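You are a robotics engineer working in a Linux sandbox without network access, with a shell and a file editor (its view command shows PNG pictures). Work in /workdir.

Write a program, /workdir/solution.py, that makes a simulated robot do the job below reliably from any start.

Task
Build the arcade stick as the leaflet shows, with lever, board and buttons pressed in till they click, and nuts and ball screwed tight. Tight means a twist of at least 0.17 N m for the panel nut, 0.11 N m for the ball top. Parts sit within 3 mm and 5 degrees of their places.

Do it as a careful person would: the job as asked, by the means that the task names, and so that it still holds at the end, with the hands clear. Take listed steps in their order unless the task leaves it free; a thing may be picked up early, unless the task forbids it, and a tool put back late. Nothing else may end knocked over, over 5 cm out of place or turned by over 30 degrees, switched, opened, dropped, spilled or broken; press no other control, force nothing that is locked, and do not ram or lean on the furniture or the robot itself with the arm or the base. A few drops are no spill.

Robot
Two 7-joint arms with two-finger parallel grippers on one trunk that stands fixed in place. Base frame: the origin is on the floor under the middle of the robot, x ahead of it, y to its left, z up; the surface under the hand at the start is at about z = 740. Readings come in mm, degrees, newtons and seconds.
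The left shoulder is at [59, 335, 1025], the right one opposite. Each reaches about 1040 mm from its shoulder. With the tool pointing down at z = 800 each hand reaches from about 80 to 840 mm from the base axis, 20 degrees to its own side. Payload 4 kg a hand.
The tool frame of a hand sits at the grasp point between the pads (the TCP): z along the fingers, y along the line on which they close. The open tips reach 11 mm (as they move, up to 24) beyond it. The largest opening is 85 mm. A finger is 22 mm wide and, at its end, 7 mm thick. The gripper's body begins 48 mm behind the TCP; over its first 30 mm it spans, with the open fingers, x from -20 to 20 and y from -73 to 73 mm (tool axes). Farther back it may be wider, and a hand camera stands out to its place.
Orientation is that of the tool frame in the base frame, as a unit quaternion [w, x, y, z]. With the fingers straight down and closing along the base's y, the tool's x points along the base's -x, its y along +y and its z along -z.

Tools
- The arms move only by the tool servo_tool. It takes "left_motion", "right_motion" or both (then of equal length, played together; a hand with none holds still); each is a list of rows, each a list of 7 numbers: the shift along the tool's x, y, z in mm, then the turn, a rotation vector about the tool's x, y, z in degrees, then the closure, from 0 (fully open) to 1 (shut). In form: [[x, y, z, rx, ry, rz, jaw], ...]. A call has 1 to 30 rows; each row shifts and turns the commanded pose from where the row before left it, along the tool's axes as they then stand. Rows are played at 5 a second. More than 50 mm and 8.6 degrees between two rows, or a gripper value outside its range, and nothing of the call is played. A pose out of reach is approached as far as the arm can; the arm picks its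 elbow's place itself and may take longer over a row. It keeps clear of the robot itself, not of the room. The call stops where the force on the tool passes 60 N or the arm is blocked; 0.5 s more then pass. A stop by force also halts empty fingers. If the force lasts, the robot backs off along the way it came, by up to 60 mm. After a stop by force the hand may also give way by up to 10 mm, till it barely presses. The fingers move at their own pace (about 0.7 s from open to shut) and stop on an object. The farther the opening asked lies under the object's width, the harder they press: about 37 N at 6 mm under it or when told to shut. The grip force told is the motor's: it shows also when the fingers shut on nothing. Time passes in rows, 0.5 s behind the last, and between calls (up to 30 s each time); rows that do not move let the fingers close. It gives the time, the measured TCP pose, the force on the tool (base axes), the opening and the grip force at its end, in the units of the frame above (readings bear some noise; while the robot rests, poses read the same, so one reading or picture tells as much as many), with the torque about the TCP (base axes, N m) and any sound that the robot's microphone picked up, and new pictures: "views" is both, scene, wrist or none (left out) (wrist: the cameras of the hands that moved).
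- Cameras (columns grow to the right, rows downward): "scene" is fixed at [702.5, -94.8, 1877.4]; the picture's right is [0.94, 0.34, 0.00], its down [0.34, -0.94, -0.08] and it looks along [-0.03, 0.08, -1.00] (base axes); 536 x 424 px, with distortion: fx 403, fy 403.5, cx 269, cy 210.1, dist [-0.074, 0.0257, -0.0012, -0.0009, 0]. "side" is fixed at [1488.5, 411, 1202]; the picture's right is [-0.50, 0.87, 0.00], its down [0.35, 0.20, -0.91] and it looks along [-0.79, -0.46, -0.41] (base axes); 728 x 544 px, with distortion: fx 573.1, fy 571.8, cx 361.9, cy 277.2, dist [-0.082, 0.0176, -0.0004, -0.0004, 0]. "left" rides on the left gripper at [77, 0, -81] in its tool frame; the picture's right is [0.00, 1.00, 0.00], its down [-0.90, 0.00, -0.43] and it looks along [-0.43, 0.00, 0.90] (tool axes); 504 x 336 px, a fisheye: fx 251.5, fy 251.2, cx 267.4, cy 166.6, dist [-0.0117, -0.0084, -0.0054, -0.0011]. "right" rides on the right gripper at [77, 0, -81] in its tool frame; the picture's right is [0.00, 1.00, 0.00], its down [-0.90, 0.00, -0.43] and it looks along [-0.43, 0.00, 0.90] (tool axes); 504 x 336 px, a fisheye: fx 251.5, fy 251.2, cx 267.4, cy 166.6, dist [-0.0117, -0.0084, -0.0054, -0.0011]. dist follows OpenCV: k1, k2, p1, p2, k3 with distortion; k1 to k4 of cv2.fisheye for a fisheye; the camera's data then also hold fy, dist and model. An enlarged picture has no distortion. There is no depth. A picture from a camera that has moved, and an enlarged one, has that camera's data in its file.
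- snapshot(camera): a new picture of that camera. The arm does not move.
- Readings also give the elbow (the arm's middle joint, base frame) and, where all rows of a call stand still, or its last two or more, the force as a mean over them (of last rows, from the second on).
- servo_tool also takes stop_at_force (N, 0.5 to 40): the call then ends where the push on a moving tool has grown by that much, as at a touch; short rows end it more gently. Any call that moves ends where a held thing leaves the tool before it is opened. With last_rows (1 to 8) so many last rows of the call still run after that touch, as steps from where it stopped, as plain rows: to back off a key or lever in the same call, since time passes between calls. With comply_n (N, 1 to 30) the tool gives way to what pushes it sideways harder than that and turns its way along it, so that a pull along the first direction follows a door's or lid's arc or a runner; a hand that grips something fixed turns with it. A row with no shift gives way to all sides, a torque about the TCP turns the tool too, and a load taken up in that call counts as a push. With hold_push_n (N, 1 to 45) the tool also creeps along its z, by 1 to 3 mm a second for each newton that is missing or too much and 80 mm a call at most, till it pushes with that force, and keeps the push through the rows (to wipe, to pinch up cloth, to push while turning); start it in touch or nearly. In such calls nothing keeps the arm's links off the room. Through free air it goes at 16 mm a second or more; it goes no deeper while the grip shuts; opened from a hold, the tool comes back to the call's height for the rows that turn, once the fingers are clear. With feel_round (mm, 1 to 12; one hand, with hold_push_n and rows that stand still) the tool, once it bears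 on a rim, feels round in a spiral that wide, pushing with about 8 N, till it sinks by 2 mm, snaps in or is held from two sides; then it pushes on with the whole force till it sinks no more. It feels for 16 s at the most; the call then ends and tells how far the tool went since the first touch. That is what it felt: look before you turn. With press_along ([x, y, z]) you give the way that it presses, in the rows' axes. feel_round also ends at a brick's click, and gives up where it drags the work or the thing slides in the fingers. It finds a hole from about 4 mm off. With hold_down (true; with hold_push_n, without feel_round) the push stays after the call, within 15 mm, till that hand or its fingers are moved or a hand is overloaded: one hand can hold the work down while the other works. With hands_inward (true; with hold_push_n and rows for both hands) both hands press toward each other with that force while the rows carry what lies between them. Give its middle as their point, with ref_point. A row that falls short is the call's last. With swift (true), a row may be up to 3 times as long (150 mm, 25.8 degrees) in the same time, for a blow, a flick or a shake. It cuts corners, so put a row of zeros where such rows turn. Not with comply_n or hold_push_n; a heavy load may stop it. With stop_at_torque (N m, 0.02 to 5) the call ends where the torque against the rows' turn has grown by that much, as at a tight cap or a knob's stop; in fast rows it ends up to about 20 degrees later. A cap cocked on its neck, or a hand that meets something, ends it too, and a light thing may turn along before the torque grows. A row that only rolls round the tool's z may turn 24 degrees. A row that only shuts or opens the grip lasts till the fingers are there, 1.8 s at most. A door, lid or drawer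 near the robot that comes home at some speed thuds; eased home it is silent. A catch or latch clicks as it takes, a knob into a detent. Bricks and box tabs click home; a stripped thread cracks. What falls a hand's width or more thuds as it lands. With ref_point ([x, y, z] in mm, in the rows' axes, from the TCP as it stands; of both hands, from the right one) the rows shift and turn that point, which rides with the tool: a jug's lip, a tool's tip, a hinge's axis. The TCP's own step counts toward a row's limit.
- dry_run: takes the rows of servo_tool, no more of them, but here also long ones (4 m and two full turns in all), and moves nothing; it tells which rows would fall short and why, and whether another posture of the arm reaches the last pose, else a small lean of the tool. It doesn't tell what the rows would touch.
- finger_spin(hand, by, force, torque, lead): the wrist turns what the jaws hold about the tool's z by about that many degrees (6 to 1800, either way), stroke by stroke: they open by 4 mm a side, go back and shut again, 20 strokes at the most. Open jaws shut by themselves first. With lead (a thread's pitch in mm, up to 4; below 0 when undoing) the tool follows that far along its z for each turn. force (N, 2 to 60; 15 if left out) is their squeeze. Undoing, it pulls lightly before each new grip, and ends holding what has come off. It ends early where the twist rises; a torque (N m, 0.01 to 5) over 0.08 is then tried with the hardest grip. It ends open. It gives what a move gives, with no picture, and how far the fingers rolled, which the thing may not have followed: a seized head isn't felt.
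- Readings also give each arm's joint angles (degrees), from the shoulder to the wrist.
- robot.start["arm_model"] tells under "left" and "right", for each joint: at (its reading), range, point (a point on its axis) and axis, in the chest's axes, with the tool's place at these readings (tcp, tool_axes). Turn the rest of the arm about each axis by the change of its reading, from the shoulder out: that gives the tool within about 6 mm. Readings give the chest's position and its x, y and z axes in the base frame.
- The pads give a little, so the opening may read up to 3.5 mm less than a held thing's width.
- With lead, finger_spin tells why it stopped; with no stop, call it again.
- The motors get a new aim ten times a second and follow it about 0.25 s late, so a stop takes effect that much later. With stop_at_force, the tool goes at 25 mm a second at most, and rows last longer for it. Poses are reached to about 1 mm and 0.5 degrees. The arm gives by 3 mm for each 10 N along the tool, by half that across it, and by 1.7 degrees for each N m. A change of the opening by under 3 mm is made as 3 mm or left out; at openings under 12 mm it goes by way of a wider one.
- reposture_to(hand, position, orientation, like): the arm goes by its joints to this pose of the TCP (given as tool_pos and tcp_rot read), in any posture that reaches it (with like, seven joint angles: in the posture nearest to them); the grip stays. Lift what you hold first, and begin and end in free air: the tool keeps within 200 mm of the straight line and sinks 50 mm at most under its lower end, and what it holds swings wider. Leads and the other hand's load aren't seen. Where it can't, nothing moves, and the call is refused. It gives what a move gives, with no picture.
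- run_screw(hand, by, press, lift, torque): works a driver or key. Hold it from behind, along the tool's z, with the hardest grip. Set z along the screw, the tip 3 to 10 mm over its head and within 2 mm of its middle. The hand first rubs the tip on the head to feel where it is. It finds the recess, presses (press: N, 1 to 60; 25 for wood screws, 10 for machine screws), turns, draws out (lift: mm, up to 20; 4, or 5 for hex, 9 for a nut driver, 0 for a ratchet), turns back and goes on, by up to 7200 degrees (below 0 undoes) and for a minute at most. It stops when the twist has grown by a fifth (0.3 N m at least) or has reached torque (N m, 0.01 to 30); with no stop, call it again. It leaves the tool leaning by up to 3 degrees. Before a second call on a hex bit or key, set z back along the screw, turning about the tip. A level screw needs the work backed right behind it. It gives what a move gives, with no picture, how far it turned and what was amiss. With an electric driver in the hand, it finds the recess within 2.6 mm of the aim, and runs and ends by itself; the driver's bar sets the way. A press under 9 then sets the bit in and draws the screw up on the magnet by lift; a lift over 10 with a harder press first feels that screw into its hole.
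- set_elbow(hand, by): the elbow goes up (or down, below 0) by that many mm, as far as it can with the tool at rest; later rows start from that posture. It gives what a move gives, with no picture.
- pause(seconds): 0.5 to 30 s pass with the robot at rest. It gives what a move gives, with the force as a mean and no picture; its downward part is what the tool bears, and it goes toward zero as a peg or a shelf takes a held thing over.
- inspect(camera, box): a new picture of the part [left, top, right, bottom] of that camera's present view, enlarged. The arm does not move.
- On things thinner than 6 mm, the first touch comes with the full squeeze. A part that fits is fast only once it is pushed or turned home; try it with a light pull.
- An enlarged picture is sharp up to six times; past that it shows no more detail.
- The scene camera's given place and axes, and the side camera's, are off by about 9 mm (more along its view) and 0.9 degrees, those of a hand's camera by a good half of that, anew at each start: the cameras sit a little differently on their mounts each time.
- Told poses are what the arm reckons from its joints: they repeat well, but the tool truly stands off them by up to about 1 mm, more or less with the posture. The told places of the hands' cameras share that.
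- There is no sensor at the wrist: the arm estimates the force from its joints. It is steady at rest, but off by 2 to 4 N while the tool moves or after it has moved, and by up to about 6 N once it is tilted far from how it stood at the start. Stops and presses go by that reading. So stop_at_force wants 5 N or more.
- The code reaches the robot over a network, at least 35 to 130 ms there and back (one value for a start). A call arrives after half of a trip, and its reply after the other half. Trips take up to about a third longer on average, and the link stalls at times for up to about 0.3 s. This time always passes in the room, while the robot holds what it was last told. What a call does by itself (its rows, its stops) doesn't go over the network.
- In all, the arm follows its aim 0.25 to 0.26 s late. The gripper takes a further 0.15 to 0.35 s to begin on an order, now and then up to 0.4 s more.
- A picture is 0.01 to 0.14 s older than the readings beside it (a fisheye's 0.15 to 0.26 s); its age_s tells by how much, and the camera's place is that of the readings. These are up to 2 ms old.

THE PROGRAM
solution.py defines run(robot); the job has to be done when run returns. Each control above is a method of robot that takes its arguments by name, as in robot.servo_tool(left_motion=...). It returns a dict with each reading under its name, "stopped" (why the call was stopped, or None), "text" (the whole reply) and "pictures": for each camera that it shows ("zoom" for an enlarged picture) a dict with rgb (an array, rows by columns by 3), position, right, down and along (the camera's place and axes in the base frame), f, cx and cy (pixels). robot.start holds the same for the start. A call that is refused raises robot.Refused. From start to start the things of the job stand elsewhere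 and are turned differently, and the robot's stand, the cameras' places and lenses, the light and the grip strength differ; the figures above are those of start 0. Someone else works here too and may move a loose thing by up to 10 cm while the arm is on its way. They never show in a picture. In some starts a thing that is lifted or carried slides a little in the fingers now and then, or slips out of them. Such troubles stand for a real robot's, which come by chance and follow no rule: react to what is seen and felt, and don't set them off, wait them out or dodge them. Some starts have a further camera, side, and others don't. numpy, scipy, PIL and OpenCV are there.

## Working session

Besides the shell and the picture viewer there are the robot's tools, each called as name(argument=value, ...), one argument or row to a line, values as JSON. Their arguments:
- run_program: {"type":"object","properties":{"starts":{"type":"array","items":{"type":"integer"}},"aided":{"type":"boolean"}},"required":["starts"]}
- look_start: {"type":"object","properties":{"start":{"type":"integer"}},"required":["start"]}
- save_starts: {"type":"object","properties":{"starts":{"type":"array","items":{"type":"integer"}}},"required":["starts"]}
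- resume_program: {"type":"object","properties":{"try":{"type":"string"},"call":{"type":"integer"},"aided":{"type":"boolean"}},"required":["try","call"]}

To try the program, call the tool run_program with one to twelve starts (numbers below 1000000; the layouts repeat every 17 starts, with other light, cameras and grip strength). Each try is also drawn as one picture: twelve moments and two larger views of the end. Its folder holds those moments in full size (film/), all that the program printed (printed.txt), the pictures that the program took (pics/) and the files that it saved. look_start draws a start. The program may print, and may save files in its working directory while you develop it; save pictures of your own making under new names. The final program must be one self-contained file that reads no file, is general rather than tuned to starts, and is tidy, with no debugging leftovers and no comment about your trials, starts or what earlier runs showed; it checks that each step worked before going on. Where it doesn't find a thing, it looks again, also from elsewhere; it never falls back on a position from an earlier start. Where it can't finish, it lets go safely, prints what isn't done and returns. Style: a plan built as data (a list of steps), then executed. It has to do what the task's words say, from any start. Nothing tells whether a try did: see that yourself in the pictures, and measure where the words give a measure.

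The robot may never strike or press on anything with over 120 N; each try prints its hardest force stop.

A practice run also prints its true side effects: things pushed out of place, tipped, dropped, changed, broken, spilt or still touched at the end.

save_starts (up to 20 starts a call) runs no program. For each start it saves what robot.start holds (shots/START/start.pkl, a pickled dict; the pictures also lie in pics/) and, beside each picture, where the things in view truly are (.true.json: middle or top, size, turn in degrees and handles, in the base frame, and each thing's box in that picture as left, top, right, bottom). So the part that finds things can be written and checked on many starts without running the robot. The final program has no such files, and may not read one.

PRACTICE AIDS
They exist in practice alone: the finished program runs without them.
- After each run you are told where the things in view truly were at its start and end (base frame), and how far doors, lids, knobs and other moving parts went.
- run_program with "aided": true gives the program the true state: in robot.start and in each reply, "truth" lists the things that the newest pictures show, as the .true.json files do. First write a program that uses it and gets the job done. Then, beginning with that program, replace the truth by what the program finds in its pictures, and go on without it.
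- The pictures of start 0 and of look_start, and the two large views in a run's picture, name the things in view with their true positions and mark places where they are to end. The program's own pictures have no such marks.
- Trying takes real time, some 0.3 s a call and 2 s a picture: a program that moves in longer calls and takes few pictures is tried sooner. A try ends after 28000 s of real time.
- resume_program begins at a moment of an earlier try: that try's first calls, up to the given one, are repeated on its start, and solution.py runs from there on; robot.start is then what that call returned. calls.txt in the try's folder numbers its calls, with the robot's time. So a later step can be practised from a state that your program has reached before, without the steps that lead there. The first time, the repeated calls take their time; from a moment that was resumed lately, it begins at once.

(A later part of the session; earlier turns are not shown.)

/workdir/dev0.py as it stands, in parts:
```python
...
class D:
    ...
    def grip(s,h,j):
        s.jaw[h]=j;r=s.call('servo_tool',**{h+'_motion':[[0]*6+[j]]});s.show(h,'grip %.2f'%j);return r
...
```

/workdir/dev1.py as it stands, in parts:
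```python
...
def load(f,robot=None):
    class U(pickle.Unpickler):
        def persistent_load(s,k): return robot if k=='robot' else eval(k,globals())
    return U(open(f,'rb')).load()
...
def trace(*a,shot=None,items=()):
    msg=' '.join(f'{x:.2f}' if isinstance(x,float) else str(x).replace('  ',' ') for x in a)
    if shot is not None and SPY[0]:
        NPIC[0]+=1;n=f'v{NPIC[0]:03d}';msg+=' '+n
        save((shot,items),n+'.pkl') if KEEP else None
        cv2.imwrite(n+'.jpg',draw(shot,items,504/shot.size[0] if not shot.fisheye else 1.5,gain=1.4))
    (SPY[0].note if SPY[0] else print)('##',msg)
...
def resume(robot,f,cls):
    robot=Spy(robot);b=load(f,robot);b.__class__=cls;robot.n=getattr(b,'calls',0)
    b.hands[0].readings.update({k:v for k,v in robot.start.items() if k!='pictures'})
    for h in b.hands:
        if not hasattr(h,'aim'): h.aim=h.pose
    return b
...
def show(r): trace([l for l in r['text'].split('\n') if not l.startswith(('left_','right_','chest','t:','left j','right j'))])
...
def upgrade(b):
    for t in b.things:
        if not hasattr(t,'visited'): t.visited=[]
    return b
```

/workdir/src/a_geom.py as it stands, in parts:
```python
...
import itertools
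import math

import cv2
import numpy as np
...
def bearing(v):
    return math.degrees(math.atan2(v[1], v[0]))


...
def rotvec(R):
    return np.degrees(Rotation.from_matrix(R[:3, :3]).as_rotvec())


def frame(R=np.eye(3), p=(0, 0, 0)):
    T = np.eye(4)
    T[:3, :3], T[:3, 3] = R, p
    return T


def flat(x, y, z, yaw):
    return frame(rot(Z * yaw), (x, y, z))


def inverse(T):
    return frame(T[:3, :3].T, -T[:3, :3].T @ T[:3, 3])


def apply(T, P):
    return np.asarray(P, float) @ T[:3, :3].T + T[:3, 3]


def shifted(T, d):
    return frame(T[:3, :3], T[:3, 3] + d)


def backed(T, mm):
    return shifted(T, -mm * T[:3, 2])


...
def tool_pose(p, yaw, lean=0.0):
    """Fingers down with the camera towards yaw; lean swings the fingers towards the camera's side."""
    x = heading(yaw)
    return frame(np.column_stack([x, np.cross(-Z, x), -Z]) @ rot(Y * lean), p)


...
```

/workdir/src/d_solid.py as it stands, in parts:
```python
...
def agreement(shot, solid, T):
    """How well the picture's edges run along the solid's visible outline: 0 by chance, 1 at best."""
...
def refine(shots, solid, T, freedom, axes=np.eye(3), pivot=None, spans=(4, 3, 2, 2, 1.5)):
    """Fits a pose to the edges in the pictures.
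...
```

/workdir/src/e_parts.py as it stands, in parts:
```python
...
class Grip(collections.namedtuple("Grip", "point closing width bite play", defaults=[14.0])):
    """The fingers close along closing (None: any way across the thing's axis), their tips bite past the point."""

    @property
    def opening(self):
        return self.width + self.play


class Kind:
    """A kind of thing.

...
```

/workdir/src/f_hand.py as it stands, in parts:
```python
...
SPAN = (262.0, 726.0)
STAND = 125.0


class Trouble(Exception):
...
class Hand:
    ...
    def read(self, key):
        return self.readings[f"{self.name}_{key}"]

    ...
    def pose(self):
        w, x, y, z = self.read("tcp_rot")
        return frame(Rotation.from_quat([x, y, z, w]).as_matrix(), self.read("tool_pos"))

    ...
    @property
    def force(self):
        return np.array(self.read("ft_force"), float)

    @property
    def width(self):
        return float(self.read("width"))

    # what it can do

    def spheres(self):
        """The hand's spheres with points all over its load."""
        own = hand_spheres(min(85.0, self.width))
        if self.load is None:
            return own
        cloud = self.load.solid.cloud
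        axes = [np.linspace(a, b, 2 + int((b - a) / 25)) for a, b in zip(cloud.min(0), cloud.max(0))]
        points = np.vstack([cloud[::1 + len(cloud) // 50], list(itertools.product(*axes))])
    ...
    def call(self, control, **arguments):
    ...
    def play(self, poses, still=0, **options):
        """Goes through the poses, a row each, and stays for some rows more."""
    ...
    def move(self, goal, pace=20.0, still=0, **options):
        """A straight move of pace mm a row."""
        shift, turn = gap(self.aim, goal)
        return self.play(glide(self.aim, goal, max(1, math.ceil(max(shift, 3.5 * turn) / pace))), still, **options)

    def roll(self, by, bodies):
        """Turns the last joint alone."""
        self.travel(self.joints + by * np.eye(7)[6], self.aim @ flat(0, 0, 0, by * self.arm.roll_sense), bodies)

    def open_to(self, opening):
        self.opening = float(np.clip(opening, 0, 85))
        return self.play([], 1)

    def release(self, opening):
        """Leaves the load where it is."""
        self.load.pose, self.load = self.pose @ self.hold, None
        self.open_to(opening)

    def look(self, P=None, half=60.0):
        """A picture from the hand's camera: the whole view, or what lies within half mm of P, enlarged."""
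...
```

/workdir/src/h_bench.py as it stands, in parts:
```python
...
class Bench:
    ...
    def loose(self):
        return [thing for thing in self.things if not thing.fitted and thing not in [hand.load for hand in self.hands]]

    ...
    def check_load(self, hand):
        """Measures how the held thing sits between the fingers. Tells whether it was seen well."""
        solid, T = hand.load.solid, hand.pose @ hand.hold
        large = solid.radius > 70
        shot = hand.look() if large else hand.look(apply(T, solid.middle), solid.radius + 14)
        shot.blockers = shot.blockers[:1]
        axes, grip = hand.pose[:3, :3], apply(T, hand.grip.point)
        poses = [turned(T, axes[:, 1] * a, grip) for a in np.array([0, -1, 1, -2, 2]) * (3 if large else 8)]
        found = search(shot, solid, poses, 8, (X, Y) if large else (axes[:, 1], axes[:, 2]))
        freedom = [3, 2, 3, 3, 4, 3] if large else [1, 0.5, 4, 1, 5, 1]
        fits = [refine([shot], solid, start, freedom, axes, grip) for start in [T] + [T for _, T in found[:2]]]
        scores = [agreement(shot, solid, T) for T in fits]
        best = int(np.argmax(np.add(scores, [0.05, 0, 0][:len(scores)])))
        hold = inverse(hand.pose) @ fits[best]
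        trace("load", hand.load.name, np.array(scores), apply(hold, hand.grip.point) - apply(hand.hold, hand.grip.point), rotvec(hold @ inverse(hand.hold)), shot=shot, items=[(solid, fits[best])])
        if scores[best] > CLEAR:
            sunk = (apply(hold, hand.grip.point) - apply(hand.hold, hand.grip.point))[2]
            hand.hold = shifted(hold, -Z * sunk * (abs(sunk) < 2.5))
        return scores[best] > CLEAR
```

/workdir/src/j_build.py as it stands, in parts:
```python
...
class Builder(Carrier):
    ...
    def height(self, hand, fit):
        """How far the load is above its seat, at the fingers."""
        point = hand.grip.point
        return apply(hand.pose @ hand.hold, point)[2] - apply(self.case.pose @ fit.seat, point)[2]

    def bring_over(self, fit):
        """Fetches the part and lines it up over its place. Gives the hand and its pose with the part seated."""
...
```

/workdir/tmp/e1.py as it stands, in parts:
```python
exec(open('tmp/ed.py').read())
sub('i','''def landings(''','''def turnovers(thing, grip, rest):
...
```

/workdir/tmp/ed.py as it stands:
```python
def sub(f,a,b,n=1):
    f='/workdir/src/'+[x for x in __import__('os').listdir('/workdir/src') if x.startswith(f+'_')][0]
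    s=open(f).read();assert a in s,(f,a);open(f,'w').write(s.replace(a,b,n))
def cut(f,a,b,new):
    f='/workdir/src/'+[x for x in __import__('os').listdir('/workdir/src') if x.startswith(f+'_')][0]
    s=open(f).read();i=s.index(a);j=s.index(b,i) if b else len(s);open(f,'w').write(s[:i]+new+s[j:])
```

```bash
cd /workdir && ls runs/027_start3/pics | tail -32 | grep png | tr '\n' ' '; ./lg 027 "^799" 170 | grep -E "^8" | head -24 | cut -c1-150; python3 - <<'EOF'
import glob,cv2,numpy as np
fs=sorted(glob.glob('/workdir/runs/027_start3/pics/*right.png'))
print(len(fs))
sel=[fs[i] for i in (-15,-12,-11,-10,-9,-1)]
ims=[cv2.imread(f)[60:330,130:400] for f in sel]
cv2.imwrite('/workdir/tmp/m.png',cv2.resize(np.vstack([np.hstack(ims[:3]),np.hstack(ims[3:])]),None,fx=1.4,fy=1.4))
EOF
```

```text
886_scene.png 887_right.png 889_scene.png 890_right.png 892_scene.png 893_right.png 895_scene.png 896_right.png 898_scene.png 899_right.png 902_scene.png 903_right.png 905_scene.png 906_right.png 910_scene.png 911_right.png 802 t1645.7 S 10r[0,0,0,0,0,0]j1.00 hold_push_n=10 -> r [668.7,-101.4,862.6] F[-1.6,-1.5,9] w34.3 g38.9  
805 t1648.3 S 10r[0,0,0,0,0,0]j1.00 hold_push_n=20 -> r [668.7,-101.4,862.5] F[-4.8,-2,19.3] w34.3 g38.7  
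808 t1651.0 S 10r[0,0,0,0,0,0]j1.00 hold_push_n=38 -> r [671.8,-100.5,862.6] F[-7.2,-3.3,36.8] w34.0 g38.6  
811 t1653.6 S 10r[0,0,0,0,0,0]j1.00 hold_push_n=1 -> r [669,-101.7,863.4] F[2.2,-0.4,0.8] w34.0 g38.9  
814 t1719.6 finger_spin by=1080 lead=1.0 torque=0.2 -> r [667.5,-102.8,863.2] F[-0.6,1,1.3] w49.6 g0.1  ['fingers rolled: 920.0', 'strokes: 6']
817 t1721.9 S 28r[0.2,0.7,3.7,0.1,0.4,159.7]j0.42 -> r [665.2,-101.2,862.3] F[1.4,-0.2,0.2] w49.6 g0.1  ['right hand out of reach, approached as far a
818 t1740.8 finger_spin by=1080 lead=1.0 torque=0.2 -> r [659.9,-100.6,856.7] F[0.6,-0.4,1.7] w0.0 g28.9 STOP the grip shut on nothing ['fingers rolle
821 t1741.7 S 1r[0,0,0,0,0,0]j1.00 -> r [660,-100.7,856.7] F[0.6,-0.5,1.7] w0.0 g28.5  
822 t1743.2 S 5r[0,-0,-0.7,0,0,0]j1.00 -> r [659.8,-100.5,857.7] F[0.8,-0.3,1.3] w0.0 g28.6  
825 t1744.9 S 5r[0,-0,-0.7,0,0,0]j1.00 -> r [659.7,-100.5,857.7] F[0.9,-0.1,1.2] w0.0 g28.9  
828 t1745.9 S 5r[0,-0,-0.7,0,0,0]j1.00 -> r [659.7,-100.5,858.8] F[0.1,-0.8,-0.6] w0.0 g30.8 STOP stopped in row 3 (right hand): the held thing left t
831 t1747.5 S 5r[0,-0,-0.7,0,0,0]j1.00 -> r [659.7,-100.4,859.7] F[0.1,-0.9,-0.6] w0.0 g31.2  
834 t1749.2 S 5r[0,-0,-0.7,0,0,0]j1.00 -> r [659.7,-100.4,859.7] F[0.2,-0.8,-0.4] w0.0 g30.6  
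837 t1751.0 S 6r[-0,0,3.5,0,0,0]j1.00 -> r [659.5,-100.3,856.4] F[0,-0.1,0.7] w0.0 g30.9  
838 t1753.6 S 10r[0,0,0,0,0,0]j1.00 hold_push_n=20 -> r [658.2,-99.2,820.7] F[-9.8,-2.5,16.6] w0.0 g28.7  
841 t1756.2 S 10r[0,0,0,0,0,0]j1.00 hold_push_n=38 -> r [657.8,-98.9,819.6] F[-19.3,-4.1,37.5] w0.0 g29.0  
844 t1758.9 S 10r[0,0,0,0,0,0]j1.00 hold_push_n=1 -> r [658.4,-99,820.7] F[0,1.7,1.6] w0.0 g28.8  
845 t1760.4 S 1r[0,0,0,0,0,0]j0.29 -> r [660.1,-100.3,820.9] F[0.8,-0.5,0.6] w59.8 g0.1  
846 t1761.8 S 4r[-0,0,-70,0,0,0]j0.29 -> r [658.8,-100.6,891.6] F[0,-2.1,-0.5] w59.8 g0.0  
21
```

View /workdir/tmp/m.png

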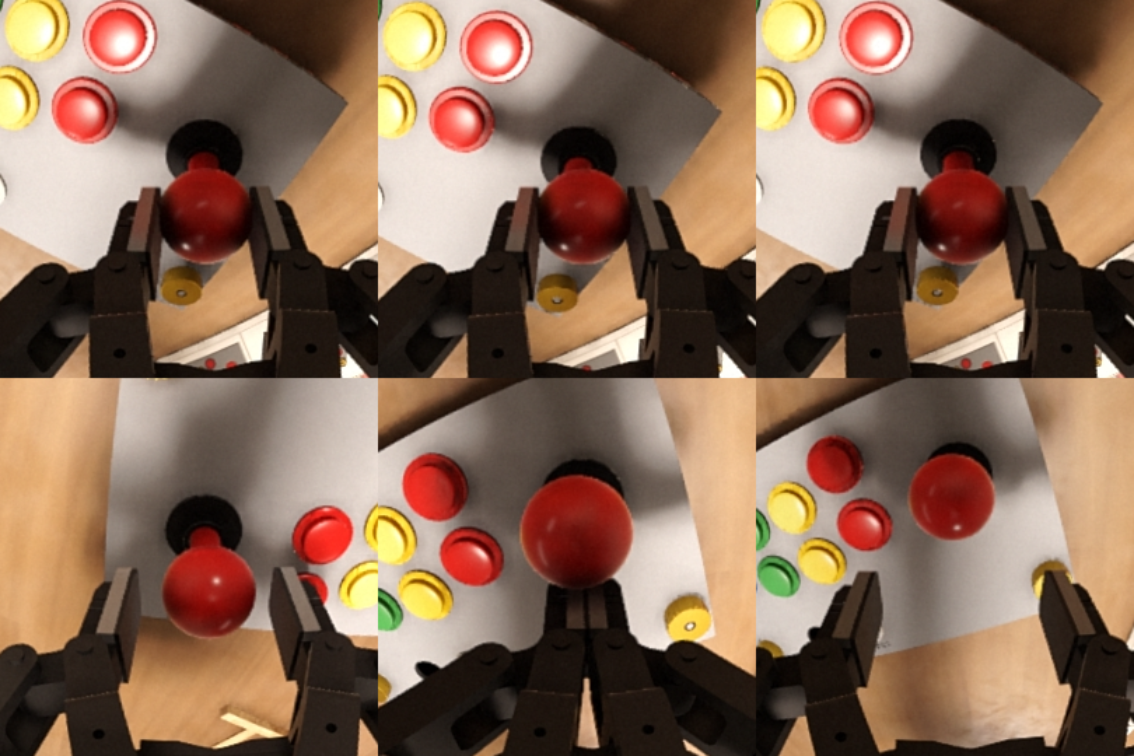

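```bash
cd /workdir && cat >> dev1.py <<'EOF'
def tr(b,label):
    o={}
    for c in ('scene','right'):
        r=b.robot.snapshot(camera=c);o.update({t['name'][:5]:t['foot_top_z'] for t in r['truth'] if t['name'] in('lever unit','shaft sleeve') or 'ball' in t['name']})
    h=b.hands[1];trace(label,h.pose[:3,3],h.force,h.sounds,o)
EOF
cat > solution.py <<'EOF'
exec(open('/workdir/dev1.py').read())
def run(robot):
    b=upgrade(resume(robot,'/workdir/runs/027_start3/s16.pkl',Builder))
    fit=Fit('ball',flat(*LEVER_AT,104.8,0),9,4)
    h,goal=b.bring_over(fit)
    for z in (9,5):
        h.move(shifted(goal,Z*z),3,4);trace(z,b.height(h,fit),h.force,h.read('torque'),h.sounds)
    h.release(46);h.play([],10);tr(b,'released')
    h.move(shifted(goal,Z*1))
    for i in range(3):
        r=h.call("finger_spin",hand=h.name,by=1080,lead=1.0,torque=.17);show(r);tr(b,'spun');h.aim=h.pose;h.opening=h.width
        if r['stopped']: break
        h.move(frame(h.aim[:3,:3],goal[:3,3]-Z))
    h.open_to(0);h.play([],4);tr(b,'gripped')
    for i in range(14):
        h.move(shifted(h.aim,Z*.7),3,4);tr(b,'pull')
        if h.sounds or h.force[2]<-12: break
    h.move(shifted(h.aim,-Z*.7*(i+1)),3,4)
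    for i in range(12):
        h.move(shifted(h.aim,-X*.4),3,4);tr(b,'side')
        if h.sounds: break
    h.open_to(60);h.move(backed(h.aim,70));tr(b,'end')
EOF
```

```text
(no output)
```

resume_program(
  try="027_start3",
  call=768,
  aided=true,
)

```text
start 3: the program ran to its end; ended at 1651 s after 45 calls; force stops 0; side effects: none; picture: runs/028_start3/film.png
truly, at the start (base frame, mm): arcade stick case middle [628.0, -26.0, 773.0], turned 101.0 degrees; top panel middle [964.0, 34.0, 754.0], turned 160.0 degrees; shaft sleeve middle [326.0, -187.0, 760.0], turned -37.0 degrees; dust cover middle [434.0, -155.0, 746.0], turned 144.0 degrees; lever unit middle [901.0, -247.0, 766.0], turned -49.0 degrees; encoder board middle [1009.0, -222.0, 746.0], turned 85.0 degrees; arcade button middle [480.0, -11.0, 757.0], turned -158.0 degrees; arcade button middle [477.0, 100.0, 757.0], turned -65.0 degrees; arcade button middle [428.0, 236.0, 757.0], turned -10.0 degrees; arcade button middle [402.0, 161.0, 757.0], turned 96.0 degrees; arcade button middle [339.0, 204.0, 757.0], turned 138.0 degrees; arcade button middle [466.0, -90.0, 757.0], turned -65.0 degrees; arcade button middle [318.0, -44.0, 757.0], turned 33.0 degrees; arcade button middle [375.0, 76.0, 757.0], turned -25.0 degrees; small button middle [820.0, -134.0, 753.0], turned -127.0 degrees; small button middle [313.0, -295.0, 753.0], turned 171.0 degrees
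truly, at the end (base frame, mm): arcade stick case middle [629.0, -26.0, 773.0], turned 102.0 degrees; top panel middle [628.0, -27.0, 792.0], turned 101.0 degrees; shaft sleeve middle [668.0, -102.0, 804.0], turned -127.0 degrees; dust cover middle [669.0, -103.0, 800.0], turned 97.0 degrees; lever unit middle [668.0, -102.0, 792.0], turned 102.0 degrees; arcade button middle [688.0, -35.0, 785.0], turned -143.0 degrees; arcade button middle [649.0, -43.0, 785.0], turned -84.0 degrees; arcade button middle [629.0, -8.0, 785.0], turned -30.0 degrees; arcade button middle [668.0, 0.0, 785.0], turned 18.0 degrees; arcade button middle [621.0, 31.0, 785.0], turned -174.0 degrees; arcade button middle [660.0, 39.0, 785.0], turned -13.0 degrees; arcade button middle [620.0, 70.0, 785.0], turned 75.0 degrees; arcade button middle [659.0, 78.0, 785.0], turned 46.0 degrees; small button middle [570.0, -20.0, 785.0], turned -77.0 degrees; small button middle [313.0, -295.0, 753.0], turned 171.0 degrees; panel nut middle [595.0, -151.0, 800.0], turned -58.0 degrees
```

```bash
cd /workdir && ./lg 028 "." 400 | grep -E "##|heard" | cut -c1-170
```

```text
## locate ball 0.98 [-2.92 0.27 0. ] 0.00 v001
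## took ball 34.30 35
## locate case 0.85 [0.23 0.27 1.6 ] 0.12 v002
## seat 0.90 [ 0.17 -0.34 0. ] [627.08 -27.24] 101.87 v003
## load ball [0.89 0.9 0.89] [-1.39 0.19 0.92] [-0.02 -0.66 -0.02] v004
## 9 9.00 [-0.6 -0.8 -0.6] [0.24, 0.06, 0.18] []
## 5 4.80 [-0.7 -1.  1.2] [0.18, -0.14, 0.18] []
## released [ 668.6 -101.5 865.3] [-0.7 -1.1 1.5] [] {'shaft': [784, 825], 'lever': [748, 836]}
796 t1641.3 finger_spin by=1080 lead=1.0 torque=0.2 -> r [668.6,-102,861.7] F[1.2,0.7,-0.2] w34.0 g39.3 STOP it has come off its thread and is still held ['heard: pop', '
## ['heard: pop', 'fingers rolled: 31.0', 'strokes: 1', 'stopped: it has come off its thread and is still held']
## spun [ 668.6 -102.  861.7] [ 1.2 0.7 -0.2] ['pop'] {'shaft': [784, 825], 'lever': [748, 836]}
## gripped [ 668.7 -102.1 861.7] [ 1.1 0.5 -0.2] ['pop'] {'shaft': [784, 825], 'lever': [748, 836]}
## pull [ 668.7 -102.1 862. ] [ 1.7 0.4 -0.4] ['pop'] {'shaft': [784, 825], 'lever': [748, 837]}
## side [ 668.7 -102.1 861.7] [ 1.8 0.6 -0.4] ['pop'] {'shaft': [784, 825], 'lever': [748, 836]}
810 t1649.6 S 1r[0,0,0,0,0,0]j0.29 -> r [668.3,-101.4,861.7] F[1,0.4,-0.3] w59.8 g0.1  ['heard: snap']
## end [ 667.9 -102.1 931.9] [ 0.9 -0.4 -0.7] ['pop', 'snap'] {'shaft': [784, 825], 'lever': [748, 836]}
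```

```bash
cd /workdir && cat > solution.py <<'EOF'
exec(open('/workdir/dev1.py').read())
def run(robot):
    b=upgrade(resume(robot,'/workdir/runs/027_start3/s16.pkl',Builder))
    fit=Fit('ball',flat(*LEVER_AT,104.8,0),9,4)
    h,goal=b.bring_over(fit)
    def n(label,still=4):
        h.play([],still);trace(label,h.pose[:3,3]-goal[:3,3],h.force,h.read('torque'),h.width,h.sounds);s=list(h.sounds);h.sounds.clear();return s
    h.move(shifted(goal,Z*5),3,4);h.release(46);n('released',8)
    G=shifted(goal,Z*2);h.move(G);n('down')
    # side push with one open finger
    y=G[:3,1]
    for d in (4.5,5.5,6,6.5,7,7.5):
        h.move(shifted(G,y*d),2)
        if n(f'side {d}'): break
    h.move(G,2);n('back')
    h.open_to(33);n('light',8);h.open_to(46);n('open')
    h.open_to(0);n('hard',8);h.open_to(46);n('open')
    h.open_to(33);n('light')
    for i in range(6):
        h.play([h.aim@flat(0,0,0,4)]);
        if n('turn 4'): break
    h.open_to(46);n('open');tr(b,'')
    h.move(G);h.open_to(0);h.play([],5,hold_push_n=10);n('pushed')
    for i in range(3):
        h.play([h.aim@flat(0,0,0,10*k) for k in (1,2,3)],0,hold_push_n=10);n('turn 30 pushed')
    h.play([],8,hold_push_n=1);n('eased');h.open_to(46);n('open');tr(b,'')
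    h.open_to(0);n('hard')
    for i in range(10):
        h.move(shifted(h.aim,Z*.6))
        if n('pull'): break
    h.open_to(46);n('open');tr(b,'');h.move(backed(h.aim,70))
EOF
```

```text
(no output)
```

resume_program(
  try="027_start3",
  call=768,
  aided=true,
)

```text
start 3: the program ran to its end; ended at 1731 s after 108 calls; force stops 0; side effects: none; picture: runs/029_start3/film.png
truly, at the start (base frame, mm): arcade stick case middle [628.0, -26.0, 773.0], turned 101.0 degrees; top panel middle [964.0, 34.0, 754.0], turned 160.0 degrees; shaft sleeve middle [326.0, -187.0, 760.0], turned -37.0 degrees; dust cover middle [434.0, -155.0, 746.0], turned 144.0 degrees; lever unit middle [901.0, -247.0, 766.0], turned -49.0 degrees; encoder board middle [1009.0, -222.0, 746.0], turned 85.0 degrees; arcade button middle [480.0, -11.0, 757.0], turned -158.0 degrees; arcade button middle [477.0, 100.0, 757.0], turned -65.0 degrees; arcade button middle [428.0, 236.0, 757.0], turned -10.0 degrees; arcade button middle [402.0, 161.0, 757.0], turned 96.0 degrees; arcade button middle [339.0, 204.0, 757.0], turned 138.0 degrees; arcade button middle [466.0, -90.0, 757.0], turned -65.0 degrees; arcade button middle [318.0, -44.0, 757.0], turned 33.0 degrees; arcade button middle [375.0, 76.0, 757.0], turned -25.0 degrees; small button middle [820.0, -134.0, 753.0], turned -127.0 degrees; small button middle [313.0, -295.0, 753.0], turned 171.0 degrees
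truly, at the end (base frame, mm): arcade stick case middle [628.0, -27.0, 773.0], turned 101.0 degrees; top panel middle [628.0, -27.0, 792.0], turned 101.0 degrees; shaft sleeve middle [668.0, -102.0, 804.0], turned -128.0 degrees; dust cover middle [668.0, -103.0, 800.0], turned 96.0 degrees; arcade button middle [688.0, -36.0, 785.0], turned -143.0 degrees; arcade button middle [649.0, -44.0, 785.0], turned -84.0 degrees; arcade button middle [628.0, -8.0, 785.0], turned -30.0 degrees; arcade button middle [668.0, 0.0, 785.0], turned 18.0 degrees; arcade button middle [621.0, 30.0, 785.0], turned -175.0 degrees; arcade button middle [660.0, 38.0, 785.0], turned -13.0 degrees; arcade button middle [620.0, 70.0, 785.0], turned 74.0 degrees; arcade button middle [659.0, 78.0, 785.0], turned 45.0 degrees; small button middle [569.0, -20.0, 785.0], turned -77.0 degrees; small button middle [313.0, -295.0, 753.0], turned 171.0 degrees; panel nut middle [594.0, -151.0, 800.0], turned -58.0 degrees; panel nut middle [549.0, 75.0, 800.0], turned 146.0 degrees
```

```bash
cd /workdir && ./lg 029 "released" 400 | grep -E "##" | cut -c1-130
```

```text
## released [0.32 0.02 5.2 ] [-0.7 0.7 2.4] [-0.11, -0.02, 0.05] 46.20 []
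## down [0.52 0.12 2.1 ] [-0.6 -0.3 1. ] [0.14, -0.14, 0.11] 46.20 []
## side 4.5 [ 2.72 -2.88 2.4 ] [-0.2 -1.2 0. ] [0.43, -0.08, 0.18] 46.20 []
## side 5.5 [ 3.42 -3.68 2.5 ] [-0.6 -1.1 -0.1] [0.4, -0.13, 0.03] 46.20 []
## side 6 [ 4.02 -4.48 2.3 ] [-0.8 -0.6 -1.7] [0.28, -0.15, 0.07] 46.20 []
## side 6.5 [ 4.02 -4.48 2.3 ] [-0.9 -0.8 -1.8] [0.3, -0.15, 0.07] 46.20 []
## side 7 [ 4.22 -4.78 2.3 ] [-1.9 1. -1.8] [0.32, -0.13, 0.07] 46.90 []
## side 7.5 [ 4.22 -4.78 2.3 ] [-1.9 1.2 -2. ] [0.32, -0.11, 0.07] 46.90 []
## back [0.42 0.62 2.3 ] [0.2 0.6 1.2] [0.01, -0.16, 0.14] 46.20 []
## light [0.32 0.72 2.3 ] [-0.6 1.3 1.2] [0.04, -0.17, 0.15] 34.00 []
## open [0.32 0.72 2.3 ] [ 0.3 -0.4 1.5] [0.13, -0.18, 0.14] 45.60 []
## hard [0.32 0.82 2.5 ] [0. 0.2 2.3] [0.1, -0.18, 0.15] 34.00 []
## open [0.32 0.82 2.5 ] [0.4 0. 1.8] [0.09, -0.16, 0.15] 46.20 []
## light [0.32 0.82 2.5 ] [ 0.4 -0.3 1.9] [0.12, -0.16, 0.16] 34.00 []
## turn 4 [0.32 0.82 2.5 ] [ 0. -1.1 -0.2] [0.44, -0.12, 0.17] 34.00 []
## turn 4 [0.32 0.72 2.5 ] [ 1. -0.6 1.4] [0.14, -0.02, 0.12] 34.00 []
## turn 4 [0.32 0.72 2.5 ] [-0.2 -0.3 0.8] [0.29, -0.1, 0.15] 34.00 []
## turn 4 [0.32 0.72 2.5 ] [1.1 0.3 0.5] [0.15, 0.11, 0.22] 34.00 []
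## turn 4 [0.32 0.62 2.5 ] [ 1.8 -0.2 1.9] [0.42, 0.19, 0] 34.00 []
## turn 4 [0.42 0.62 2.5 ] [ 0.2 -0.6 0.9] [0.17, -0.07, 0.18] 34.00 []
## open [0.42 0.62 2.5 ] [ 0.3 -0.6 1. ] [0.19, -0.07, 0.18] 46.20 []
##  [ 668.6 -101.5 862.5] [ 0.3 -0.6 1. ] [] {'shaft': [784, 825], 'lever': [748, 836]}
## pushed [0.32 0.72 2.4 ] [-4.8 -1.3 10.5] [-0.01, -0.17, 0.35] 34.30 []
## turn 30 pushed [0.32 0.42 2.4 ] [-0.7 0.4 8.8] [0.01, 0.42, -0.04] 34.30 []
## turn 30 pushed [0.72 0.12 2.2 ] [-2.9 -1.2 10.2] [-0.03, -0.02, 0.27] 34.30 ['pop']
## turn 30 pushed [0.62 0.02 1.9 ] [-1.6 -1.6 10. ] [-0.05, 0.05, 0.23] 34.30 []
## eased [0.32 0.12 2. ] [ 1. -0.5 0.6] [-0.07, -0.07, 0.16] 34.30 []
## open [0.22 0.22 2. ] [ 0.7 -0.2 0.6] [-0.05, -0.06, 0.15] 45.60 ['snap']
##  [ 668.4 -101.9 862. ] [ 0.7 -0.2 0.6] [] {'shaft': [784, 825]}
## hard [0.32 0.22 2.1 ] [ 0.8 -0.5 0.6] [-0.03, -0.06, 0.15] 34.30 []
## pull [0.32 0.22 2.2 ] [ 0.8 -0.3 -2.8] [-0.03, -0.09, 0.15] 34.30 []
## pull [0.32 0.22 2.2 ] [ 0.5 -0.4 -3. ] [-0.02, -0.08, 0.15] 34.30 []
## pull [0.32 0.22 2.2 ] [ 0.6 -0.2 -6. ] [-0.04, -0.08, 0.15] 34.30 []
## pull [0.32 0.22 2.2 ] [ 0.2 -0.2 -6.1] [-0.06, -0.1, 0.15] 34.30 []
## pull [0.32 0.22 2.2 ] [ 0.4 -0.1 -7.6] [-0.02, -0.12, 0.15] 34.30 []
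## pull [0.32 0.22 2.2 ] [ 0.9 0.1 -9. ] [-0.01, -0.14, 0.16] 34.30 []
## pull [0.32 0.22 2.2 ] [ 1.  0.1 -9. ] [0, -0.13, 0.16] 34.30 []
## pull [0.12 0.12 2.3 ] [ 0.8  0.2 -10.4] [-0.03, -0.09, 0.14] 34.30 []
## pull [0.12 0.12 2.3 ] [ 0.7  0. -10.3] [0.01, -0.09, 0.14] 34.30 []
## pull [-0.28 0.52 2.8 ] [ -0.2  0.7 -11.4] [-0.07, -0.13, 0.09] 34.30 []
## open [-0.08 -0.08 1.2 ] [ 1.3 -0.4 1.2] [0.02, 0.07, 0] 45.60 []
##  [ 668.1 -102.2 861.2] [ 1.3 -0.4 1.2] [] {'shaft': [784, 825]}
```

```bash
cd /workdir && cat > solution.py <<'EOF'
exec(open('/workdir/dev1.py').read())
def run(robot):
    b=upgrade(resume(robot,'/workdir/runs/027_start3/s16.pkl',Builder))
    fit=Fit('ball',flat(*LEVER_AT,104.8,0),9,4)
    h,goal=b.bring_over(fit)
    def n(label,still=4):
        h.play([],still);trace(label,h.pose[:3,3]-goal[:3,3],h.force,h.width,h.sounds);s=list(h.sounds);h.sounds.clear();return s
    h.move(shifted(goal,Z*5),3,4);h.release(46);n('released',8)
    G=shifted(goal,Z*2);h.move(G);n('down')
    for i in range(14):
        r=h.call("finger_spin",hand=h.name,by=140,lead=1.0,force=6);h.aim=h.pose;h.opening=h.width
        s=n(f"spun {r['fingers rolled']} {r['strokes']} {r['stopped']}")
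        if s and s[-1]=='pop':
            h.open_to(46);n('open')
        elif r['stopped']: break
    tr(b,'')
    r=h.call("finger_spin",hand=h.name,by=180,lead=1.0,torque=.17);h.aim=h.pose;h.opening=h.width
    s=n(f"spun {r['fingers rolled']} {r['strokes']} {r['stopped']}")
    h.open_to(46);n('open');tr(b,'')
    G=h.aim;y=G[:3,1]
    for d in (5.5,6.5,7.5,8.2,9,9.7,10.5):
        h.move(shifted(G,y*d),2)
        if n(f'side {d}'): break
    h.move(G,2);n('back');tr(b,'');h.move(backed(h.aim,70))
EOF
```

```text
(no output)
```

resume_program(
  try="027_start3",
  call=768,
  aided=true,
)

```text
start 3: the program ran to its end; ended at 1669 s after 53 calls; force stops 0; side effects: none; picture: runs/030_start3/film.png
truly, at the start (base frame, mm): arcade stick case middle [628.0, -26.0, 773.0], turned 101.0 degrees; top panel middle [964.0, 34.0, 754.0], turned 160.0 degrees; shaft sleeve middle [326.0, -187.0, 760.0], turned -37.0 degrees; dust cover middle [434.0, -155.0, 746.0], turned 144.0 degrees; lever unit middle [901.0, -247.0, 766.0], turned -49.0 degrees; encoder board middle [1009.0, -222.0, 746.0], turned 85.0 degrees; arcade button middle [480.0, -11.0, 757.0], turned -158.0 degrees; arcade button middle [477.0, 100.0, 757.0], turned -65.0 degrees; arcade button middle [428.0, 236.0, 757.0], turned -10.0 degrees; arcade button middle [402.0, 161.0, 757.0], turned 96.0 degrees; arcade button middle [339.0, 204.0, 757.0], turned 138.0 degrees; arcade button middle [466.0, -90.0, 757.0], turned -65.0 degrees; arcade button middle [318.0, -44.0, 757.0], turned 33.0 degrees; arcade button middle [375.0, 76.0, 757.0], turned -25.0 degrees; small button middle [820.0, -134.0, 753.0], turned -127.0 degrees; small button middle [313.0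, -295.0, 753.0], turned 171.0 degrees
truly, at the end (base frame, mm): arcade stick case middle [628.0, -26.0, 773.0], turned 102.0 degrees; top panel middle [628.0, -27.0, 792.0], turned 101.0 degrees; shaft sleeve middle [668.0, -102.0, 806.0], turned -128.0 degrees; dust cover middle [668.0, -103.0, 800.0], turned 97.0 degrees; arcade button middle [688.0, -35.0, 785.0], turned -143.0 degrees; arcade button middle [649.0, -43.0, 785.0], turned -84.0 degrees; arcade button middle [628.0, -8.0, 785.0], turned -30.0 degrees; arcade button middle [668.0, 0.0, 785.0], turned 18.0 degrees; arcade button middle [621.0, 31.0, 785.0], turned -174.0 degrees; arcade button middle [660.0, 38.0, 785.0], turned -13.0 degrees; arcade button middle [620.0, 70.0, 785.0], turned 75.0 degrees; arcade button middle [659.0, 78.0, 785.0], turned 45.0 degrees; small button middle [570.0, -20.0, 785.0], turned -77.0 degrees; small button middle [313.0, -295.0, 753.0], turned 171.0 degrees; panel nut middle [595.0, -151.0, 800.0], turned -58.0 degrees; panel nut middle [549.0, 75.0, 800.0], turned 146.0 degrees
```

```bash
cd /workdir && ./lg 030 "released" 400 | grep -E "##" | cut -c1-150
```

```text
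## released [ 0.44 -0.1  5.19] [-0.4 -0.5 1.4] 46.20 []
## down [ 0.54 -0.  1.89] [ 1.3 -0.5 0.4] 46.20 []
## spun 21.0 1 it has come off its thread and is still held [0.24 0.4 1.99] [ 0.1 -0.9 0.7] 34.00 ['pop', 'snap']
##  [ 668.3 -101.6 861.8] [ 0.1 -0.9 0.7] [] {'shaft': [784, 825], 'lever': [748, 836]}
## spun 41.0 1 it has come off its thread and is still held [ 0.24 -0.1  2.29] [1. 0.6 0.7] 34.30 ['pop', 'snap']
## open [ 0.24 -0.1  2.29] [ 0.9 -0.1 0.5] 46.20 []
##  [ 668.3 -102.1 862.1] [ 0.9 -0.1 0.5] [] {'shaft': [784, 825]}
## side 5.5 [-1.56 -5.6  2.29] [0.2 2.2 1.5] 46.20 []
## side 6.5 [-2.26 -5.9  2.09] [1.3 3.5 1.8] 46.20 []
## side 7.5 [-2.26 -6.  1.99] [1.4 4.7 1.7] 46.90 []
## side 8.2 [-2.26 -6.  1.99] [1.4 4.7 1.6] 46.90 []
## side 9 [-2.36 -6.3  2.09] [1.9 5.9 1.3] 46.90 []
## side 9.7 [-2.36 -6.3  2.09] [2. 6.1 1.3] 46.90 []
## side 10.5 [ -3.06 -10.6  1.99] [0.1 1.1 1.2] 46.20 ['pop']
## back [ 0.54 -0.4  2.69] [-0.6 -0.7 -0.5] 46.20 []
##  [ 668.6 -102.4 862.5] [-0.6 -0.7 -0.5] [] {'shaft': [785, 826]}
```

```bash
cd /workdir && cat > tmp/e2.py <<'EOF'
exec(open('tmp/ed.py').read())
cut('h','        freedom = [3, 2, 3, 3, 4, 3] if large',None,'''        freedom = [3, 2, 3, 3, 4, 3] if large else [1, 0.5, 4, 0, 0, 0] if solid.sphere else [1, 0.5, 4, 1, 5, 1]
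        fits = [refine([shot], solid, start, freedom, axes, grip) for start in [T] + [T for _, T in found[:2 * (not solid.sphere)]]]
        scores = [agreement(shot, solid, T) for T in fits]
        best = int(np.argmax(np.add(scores, [0.05, 0, 0][:len(scores)])))
        seen, ray = fits[best], grip - shot.eye
        sunk = (apply(seen, hand.grip.point) - grip) @ axes[:, 2]
        if abs(sunk) < 2.5:
            seen = shifted(seen, -sunk * (axes[:, 2] if large else ray / (ray @ axes[:, 2])))
        hold = inverse(hand.pose) @ seen
        trace("load", hand.load.name, np.array(scores), sunk, apply(hold, hand.grip.point) - apply(hand.hold, hand.grip.point), rotvec(hold @ inverse(hand.hold)), shot=shot, items=[(solid, fits[best])])
        if scores[best] > CLEAR:
            hand.hold = hold
        return scores[best] > CLEAR
''')
sub('h','found[:2 * (not solid.sphere)]','found[:2]')
sub('h','np.array([0, -1, 1, -2, 2]) * (3 if large else 8)]','([0] if solid.sphere else np.array([0, -1, 1, -2, 2]) * (3 if large else 8))]')
EOF
python3 tmp/e2.py; cat > solution.py <<'EOF'
exec(open('/workdir/dev1.py').read())
def run(robot):
    b=upgrade(resume(robot,'/workdir/runs/027_start3/s16.pkl',Builder))
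    fit=Fit('ball',flat(*LEVER_AT,104.8,0),9,4)
    h,goal=b.bring_over(fit);t=h.load
    def n(label,still=4):
        h.play([],still);trace(label,h.pose[:3,3]-goal[:3,3],h.force,h.width,h.sounds);s=list(h.sounds);h.sounds.clear();return s
    h.move(shifted(goal,Z*5),3,4);h.release(50);n('released',8)
    G=shifted(goal,Z*2);h.move(G);n('down')
    P=[];T0=shifted(b.case.pose@fit.seat,Z*2.4)
    for by in (-90,180):
        h.play([h.aim@flat(0,0,0,by*s) for s in np.linspace(0,1,9)[1:]],1)
        shot=h.look(T0[:3,3],30);T=refine([shot],t.solid,T0,[2,2,0,0,0,0]);P.append(T[:3,3]);trace('seen',T[:3,3]-goal[:3,3],agreement(shot,t.solid,T),h.pose[:3,3]-goal[:3,3])
    h.move(tool_pose([*np.mean(P,0)[:2],G[2,3]],bearing(h.aim[:3,0])));n('centred')
    for i in range(8):
        r=h.call("finger_spin",hand=h.name,by=360,lead=1.0,force=6);h.aim=h.pose;h.opening=h.width
        s=n(f"spun {r['fingers rolled']} {r['strokes']} {r['stopped']}")
        if 'pop' in s:
            h.open_to(46);n('open')
        elif r['stopped']: break
    tr(b,'')
    r=h.call("finger_spin",hand=h.name,by=180,lead=1.0,torque=.17);h.aim=h.pose;h.opening=h.width
    s=n(f"spun {r['fingers rolled']} {r['strokes']} {r['stopped']}")
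    h.open_to(46);n('open');tr(b,'');h.move(backed(h.aim,70))
EOF
```

```text
(no output)
```

resume_program(
  try="027_start3",
  call=768,
  aided=true,
)

```text
start 3: the program ran to its end; ended at 1832 s after 53 calls; force stops 0; side effects: none; picture: runs/031_start3/film.png
truly, at the start (base frame, mm): arcade stick case middle [628.0, -26.0, 773.0], turned 101.0 degrees; top panel middle [964.0, 34.0, 754.0], turned 160.0 degrees; shaft sleeve middle [326.0, -187.0, 760.0], turned -37.0 degrees; dust cover middle [434.0, -155.0, 746.0], turned 144.0 degrees; lever unit middle [901.0, -247.0, 766.0], turned -49.0 degrees; encoder board middle [1009.0, -222.0, 746.0], turned 85.0 degrees; arcade button middle [480.0, -11.0, 757.0], turned -158.0 degrees; arcade button middle [477.0, 100.0, 757.0], turned -65.0 degrees; arcade button middle [428.0, 236.0, 757.0], turned -10.0 degrees; arcade button middle [402.0, 161.0, 757.0], turned 96.0 degrees; arcade button middle [339.0, 204.0, 757.0], turned 138.0 degrees; arcade button middle [466.0, -90.0, 757.0], turned -65.0 degrees; arcade button middle [318.0, -44.0, 757.0], turned 33.0 degrees; arcade button middle [375.0, 76.0, 757.0], turned -25.0 degrees; small button middle [820.0, -134.0, 753.0], turned -127.0 degrees; small button middle [313.0, -295.0, 753.0], turned 171.0 degrees
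truly, at the end (base frame, mm): arcade stick case middle [629.0, -26.0, 773.0], turned 102.0 degrees; top panel middle [628.0, -27.0, 792.0], turned 101.0 degrees; shaft sleeve middle [668.0, -102.0, 804.0], turned -127.0 degrees; dust cover middle [669.0, -102.0, 800.0], turned 96.0 degrees; arcade button middle [688.0, -35.0, 785.0], turned -143.0 degrees; arcade button middle [649.0, -43.0, 785.0], turned -84.0 degrees; arcade button middle [629.0, -8.0, 785.0], turned -30.0 degrees; arcade button middle [668.0, 0.0, 785.0], turned 18.0 degrees; arcade button middle [621.0, 31.0, 785.0], turned -174.0 degrees; arcade button middle [660.0, 39.0, 785.0], turned -13.0 degrees; arcade button middle [620.0, 70.0, 785.0], turned 75.0 degrees; arcade button middle [659.0, 78.0, 785.0], turned 45.0 degrees; small button middle [570.0, -20.0, 785.0], turned -77.0 degrees; small button middle [313.0, -295.0, 753.0], turned 171.0 degrees; panel nut middle [595.0, -151.0, 800.0], turned -58.0 degrees; panel nut middle [549.0, 75.0, 800.0], turned 146.0 degrees
```

```bash
cd /workdir && ./lg 031 "load ball" 400 | grep -E "##" | cut -c1-150
```

```text
## load ball [0.9 0.9] 0.87 [-0.24 0.11 0. ] [0.11 0.04 0. ] v004
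## released [0.42 0.29 5.4 ] [-0.4 -0.4 3.3] 50.30 []
## down [0.42 0.29 2.2 ] [0.3 0.2 3.1] 50.30 []
## seen [ -0.16  0.39 -12.6 ] 0.91 [ 0.42 -0.01 1.8 ]
## seen [ 0.75  0.37 -12.6 ] 0.89 [0.22 0.79 2. ]
## centred [0.22 0.79 2.2 ] [ 2.2 -0.9 0.3] 50.30 []
## spun 290.0 3 it has come off its thread and is still held [0.92 1.09 1.1 ] [ 0.4 -0.8 -0.6] 34.00 ['pop', 'snap']
## open [0.92 1.09 1.1 ] [ 0.3 -0.4 -0.7] 45.90 []
## spun 360.0 3 None [0.52 0.79 0.5 ] [1.1 0.2 0.1] 49.30 []
## spun 360.0 3 None [-0.08 0.19 0.9 ] [1.8 1. 2.2] 49.30 []
## spun 360.0 4 None [0.72 0.59 1.1 ] [ 0.6 1.6 -0.4] 49.60 []
## spun 88.0 5 it turns too hard, or the strokes slip, at about 0.91 N m [0.92 0.39 1.8 ] [ 1.7 -0.4 0.3] 50.30 []
##  [ 668.6 -101.6 861.6] [ 1.7 -0.4 0.3] [] {'shaft': [784, 825], 'lever': [748, 836]}
## spun 2.0 2 the twist at the wrist rose to the torque asked for [0.82 0.39 2. ] [ 0.1 -0.1 0.2] 50.30 []
## open [0.82 0.39 2. ] [ 0.1 -0.1 0.3] 46.20 []
##  [ 668.5 -101.6 861.8] [ 0.1 -0.1 0.3] [] {'shaft': [784, 825]}
```

```bash
cd /workdir && cat > tmp/e3.py <<'EOF'
exec(open('tmp/ed.py').read())
sub('f','''    def roll(self, by''','''    def press(self, top):
        """Comes down on something that the fingers touch at this pose, and pushes ever harder till it clicks.

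        The arm gives sideways under load; the aim is corrected for that, so that the push stays straight.
        """
        self.move(shifted(top, Z * 8), 10, 2)
        rest = self.force
        self.move(shifted(top, -Z * 2), 3, 1, stop_at_force=7)
        trace("touch", self.pose[:3, 3] - top[:3, 3])
        for push in (12, 20, 28, 36, 44, 52):
            if not self.clicked:
                felt, drift = self.force - rest - push * Z, (self.pose - top)[:3, 3] * (1, 1, 0)
                self.move(shifted(self.aim, np.clip(GIVE * felt - drift / 2, -4, 4)), 1.5, 3)
                trace("pressed", push, self.force - rest, (self.pose - top)[:3, 3], self.sounds)
        self.move(shifted(top, Z * 8), 4)

    def roll(self, by''')
sub('f','''    # what it can do
''','''    @property
    def clicked(self):
        """Whether the last catch that was heard went home and not loose."""
        return re.findall("snap|click|pop", " ".join(self.sounds))[-1:] in (["snap"], ["click"])

    # what it can do
''')
sub('f','STAND = 125.0\n','STAND = 125.0\nGIVE = np.array([0.15, 0.15, 0.3])\n')
sub('a','import math\n','import math\nimport re\n')
EOF
python3 tmp/e3.py; cat > solution.py <<'EOF'
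exec(open('/workdir/dev1.py').read())
def run(robot):
    b=upgrade(resume(robot,'/workdir/runs/027_start3/s16.pkl',Builder))
    fit=Fit('ball',flat(*LEVER_AT,104.8,0),9,4)
    h,goal=b.bring_over(fit);t=h.load
    def n(label,still=4):
        h.play([],still);trace(label,h.pose[:3,3]-goal[:3,3],h.force,h.width,h.sounds);s=list(h.sounds);h.sounds.clear();return s
    h.move(shifted(goal,Z*5),3,4);h.release(50);n('released',8)
    G=shifted(goal,Z*2);h.move(G);n('down')
    P=[];T0=shifted(b.case.pose@fit.seat,Z*2.4)
    for by in (-90,180):
        h.play([h.aim@flat(0,0,0,by*s) for s in np.linspace(0,1,9)[1:]],1)
        shot=h.look(T0[:3,3],30);T=refine([shot],t.solid,T0,[2,2,0,0,0,0]);P.append(T[:3,3]);trace('seen',T[:3,3]-goal[:3,3],agreement(shot,t.solid,T),h.pose[:3,3]-goal[:3,3])
    C=np.array([*np.mean(P,0)[:2],G[2,3]])
    for i in range(8):
        h.move(tool_pose(C-Z*min(i,4),bearing(h.aim[:3,0])))
        r=h.call("finger_spin",hand=h.name,by=360,lead=1.0,force=3,torque=.17);h.aim=h.pose;h.opening=h.width
        s=n(f"spun {r['fingers rolled']} {r['strokes']} {r['stopped']}")
        if 'pop' in s:
            h.open_to(50);n('open')
        elif r['stopped']: break
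    tr(b,'')
    h.open_to(46);G=h.aim;y=G[:3,1]
    for d in (7.5,9,10,11,12):
        h.move(shifted(G,y*d),2)
        if n(f'side {d}'): break
    h.move(G,2);n('back');tr(b,'');h.move(backed(h.aim,40));h.open_to(0)
    h.press(backed(frame(h.aim[:3,:3],[*C[:2],740+103+17.5]),tip(0)));n('end');tr(b,'');h.move(backed(h.aim,40))
EOF
```

```text
(no output)
```

resume_program(
  try="027_start3",
  call=768,
  aided=true,
)

```text
start 3: the program ran to its end; ended at 1844 s after 84 calls; force stops 0; side effects: none; picture: runs/032_start3/film.png
truly, at the start (base frame, mm): arcade stick case middle [628.0, -26.0, 773.0], turned 101.0 degrees; top panel middle [964.0, 34.0, 754.0], turned 160.0 degrees; shaft sleeve middle [326.0, -187.0, 760.0], turned -37.0 degrees; dust cover middle [434.0, -155.0, 746.0], turned 144.0 degrees; lever unit middle [901.0, -247.0, 766.0], turned -49.0 degrees; encoder board middle [1009.0, -222.0, 746.0], turned 85.0 degrees; arcade button middle [480.0, -11.0, 757.0], turned -158.0 degrees; arcade button middle [477.0, 100.0, 757.0], turned -65.0 degrees; arcade button middle [428.0, 236.0, 757.0], turned -10.0 degrees; arcade button middle [402.0, 161.0, 757.0], turned 96.0 degrees; arcade button middle [339.0, 204.0, 757.0], turned 138.0 degrees; arcade button middle [466.0, -90.0, 757.0], turned -65.0 degrees; arcade button middle [318.0, -44.0, 757.0], turned 33.0 degrees; arcade button middle [375.0, 76.0, 757.0], turned -25.0 degrees; small button middle [820.0, -134.0, 753.0], turned -127.0 degrees; small button middle [313.0, -295.0, 753.0], turned 171.0 degrees
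truly, at the end (base frame, mm): arcade stick case middle [629.0, -26.0, 773.0], turned 102.0 degrees; top panel middle [628.0, -27.0, 792.0], turned 101.0 degrees; shaft sleeve middle [669.0, -102.0, 804.0], turned -146.0 degrees; dust cover middle [669.0, -102.0, 800.0], turned 92.0 degrees; arcade button middle [688.0, -35.0, 785.0], turned -143.0 degrees; arcade button middle [649.0, -43.0, 785.0], turned -84.0 degrees; arcade button middle [629.0, -8.0, 785.0], turned -30.0 degrees; arcade button middle [668.0, 0.0, 785.0], turned 18.0 degrees; arcade button middle [621.0, 31.0, 785.0], turned -174.0 degrees; arcade button middle [660.0, 38.0, 785.0], turned -13.0 degrees; arcade button middle [620.0, 70.0, 785.0], turned 75.0 degrees; arcade button middle [659.0, 78.0, 785.0], turned 45.0 degrees; small button middle [570.0, -20.0, 785.0], turned -77.0 degrees; small button middle [313.0, -295.0, 753.0], turned 171.0 degrees; panel nut middle [595.0, -151.0, 800.0], turned -58.0 degrees; panel nut middle [549.0, 75.0, 800.0], turned 146.0 degrees
```

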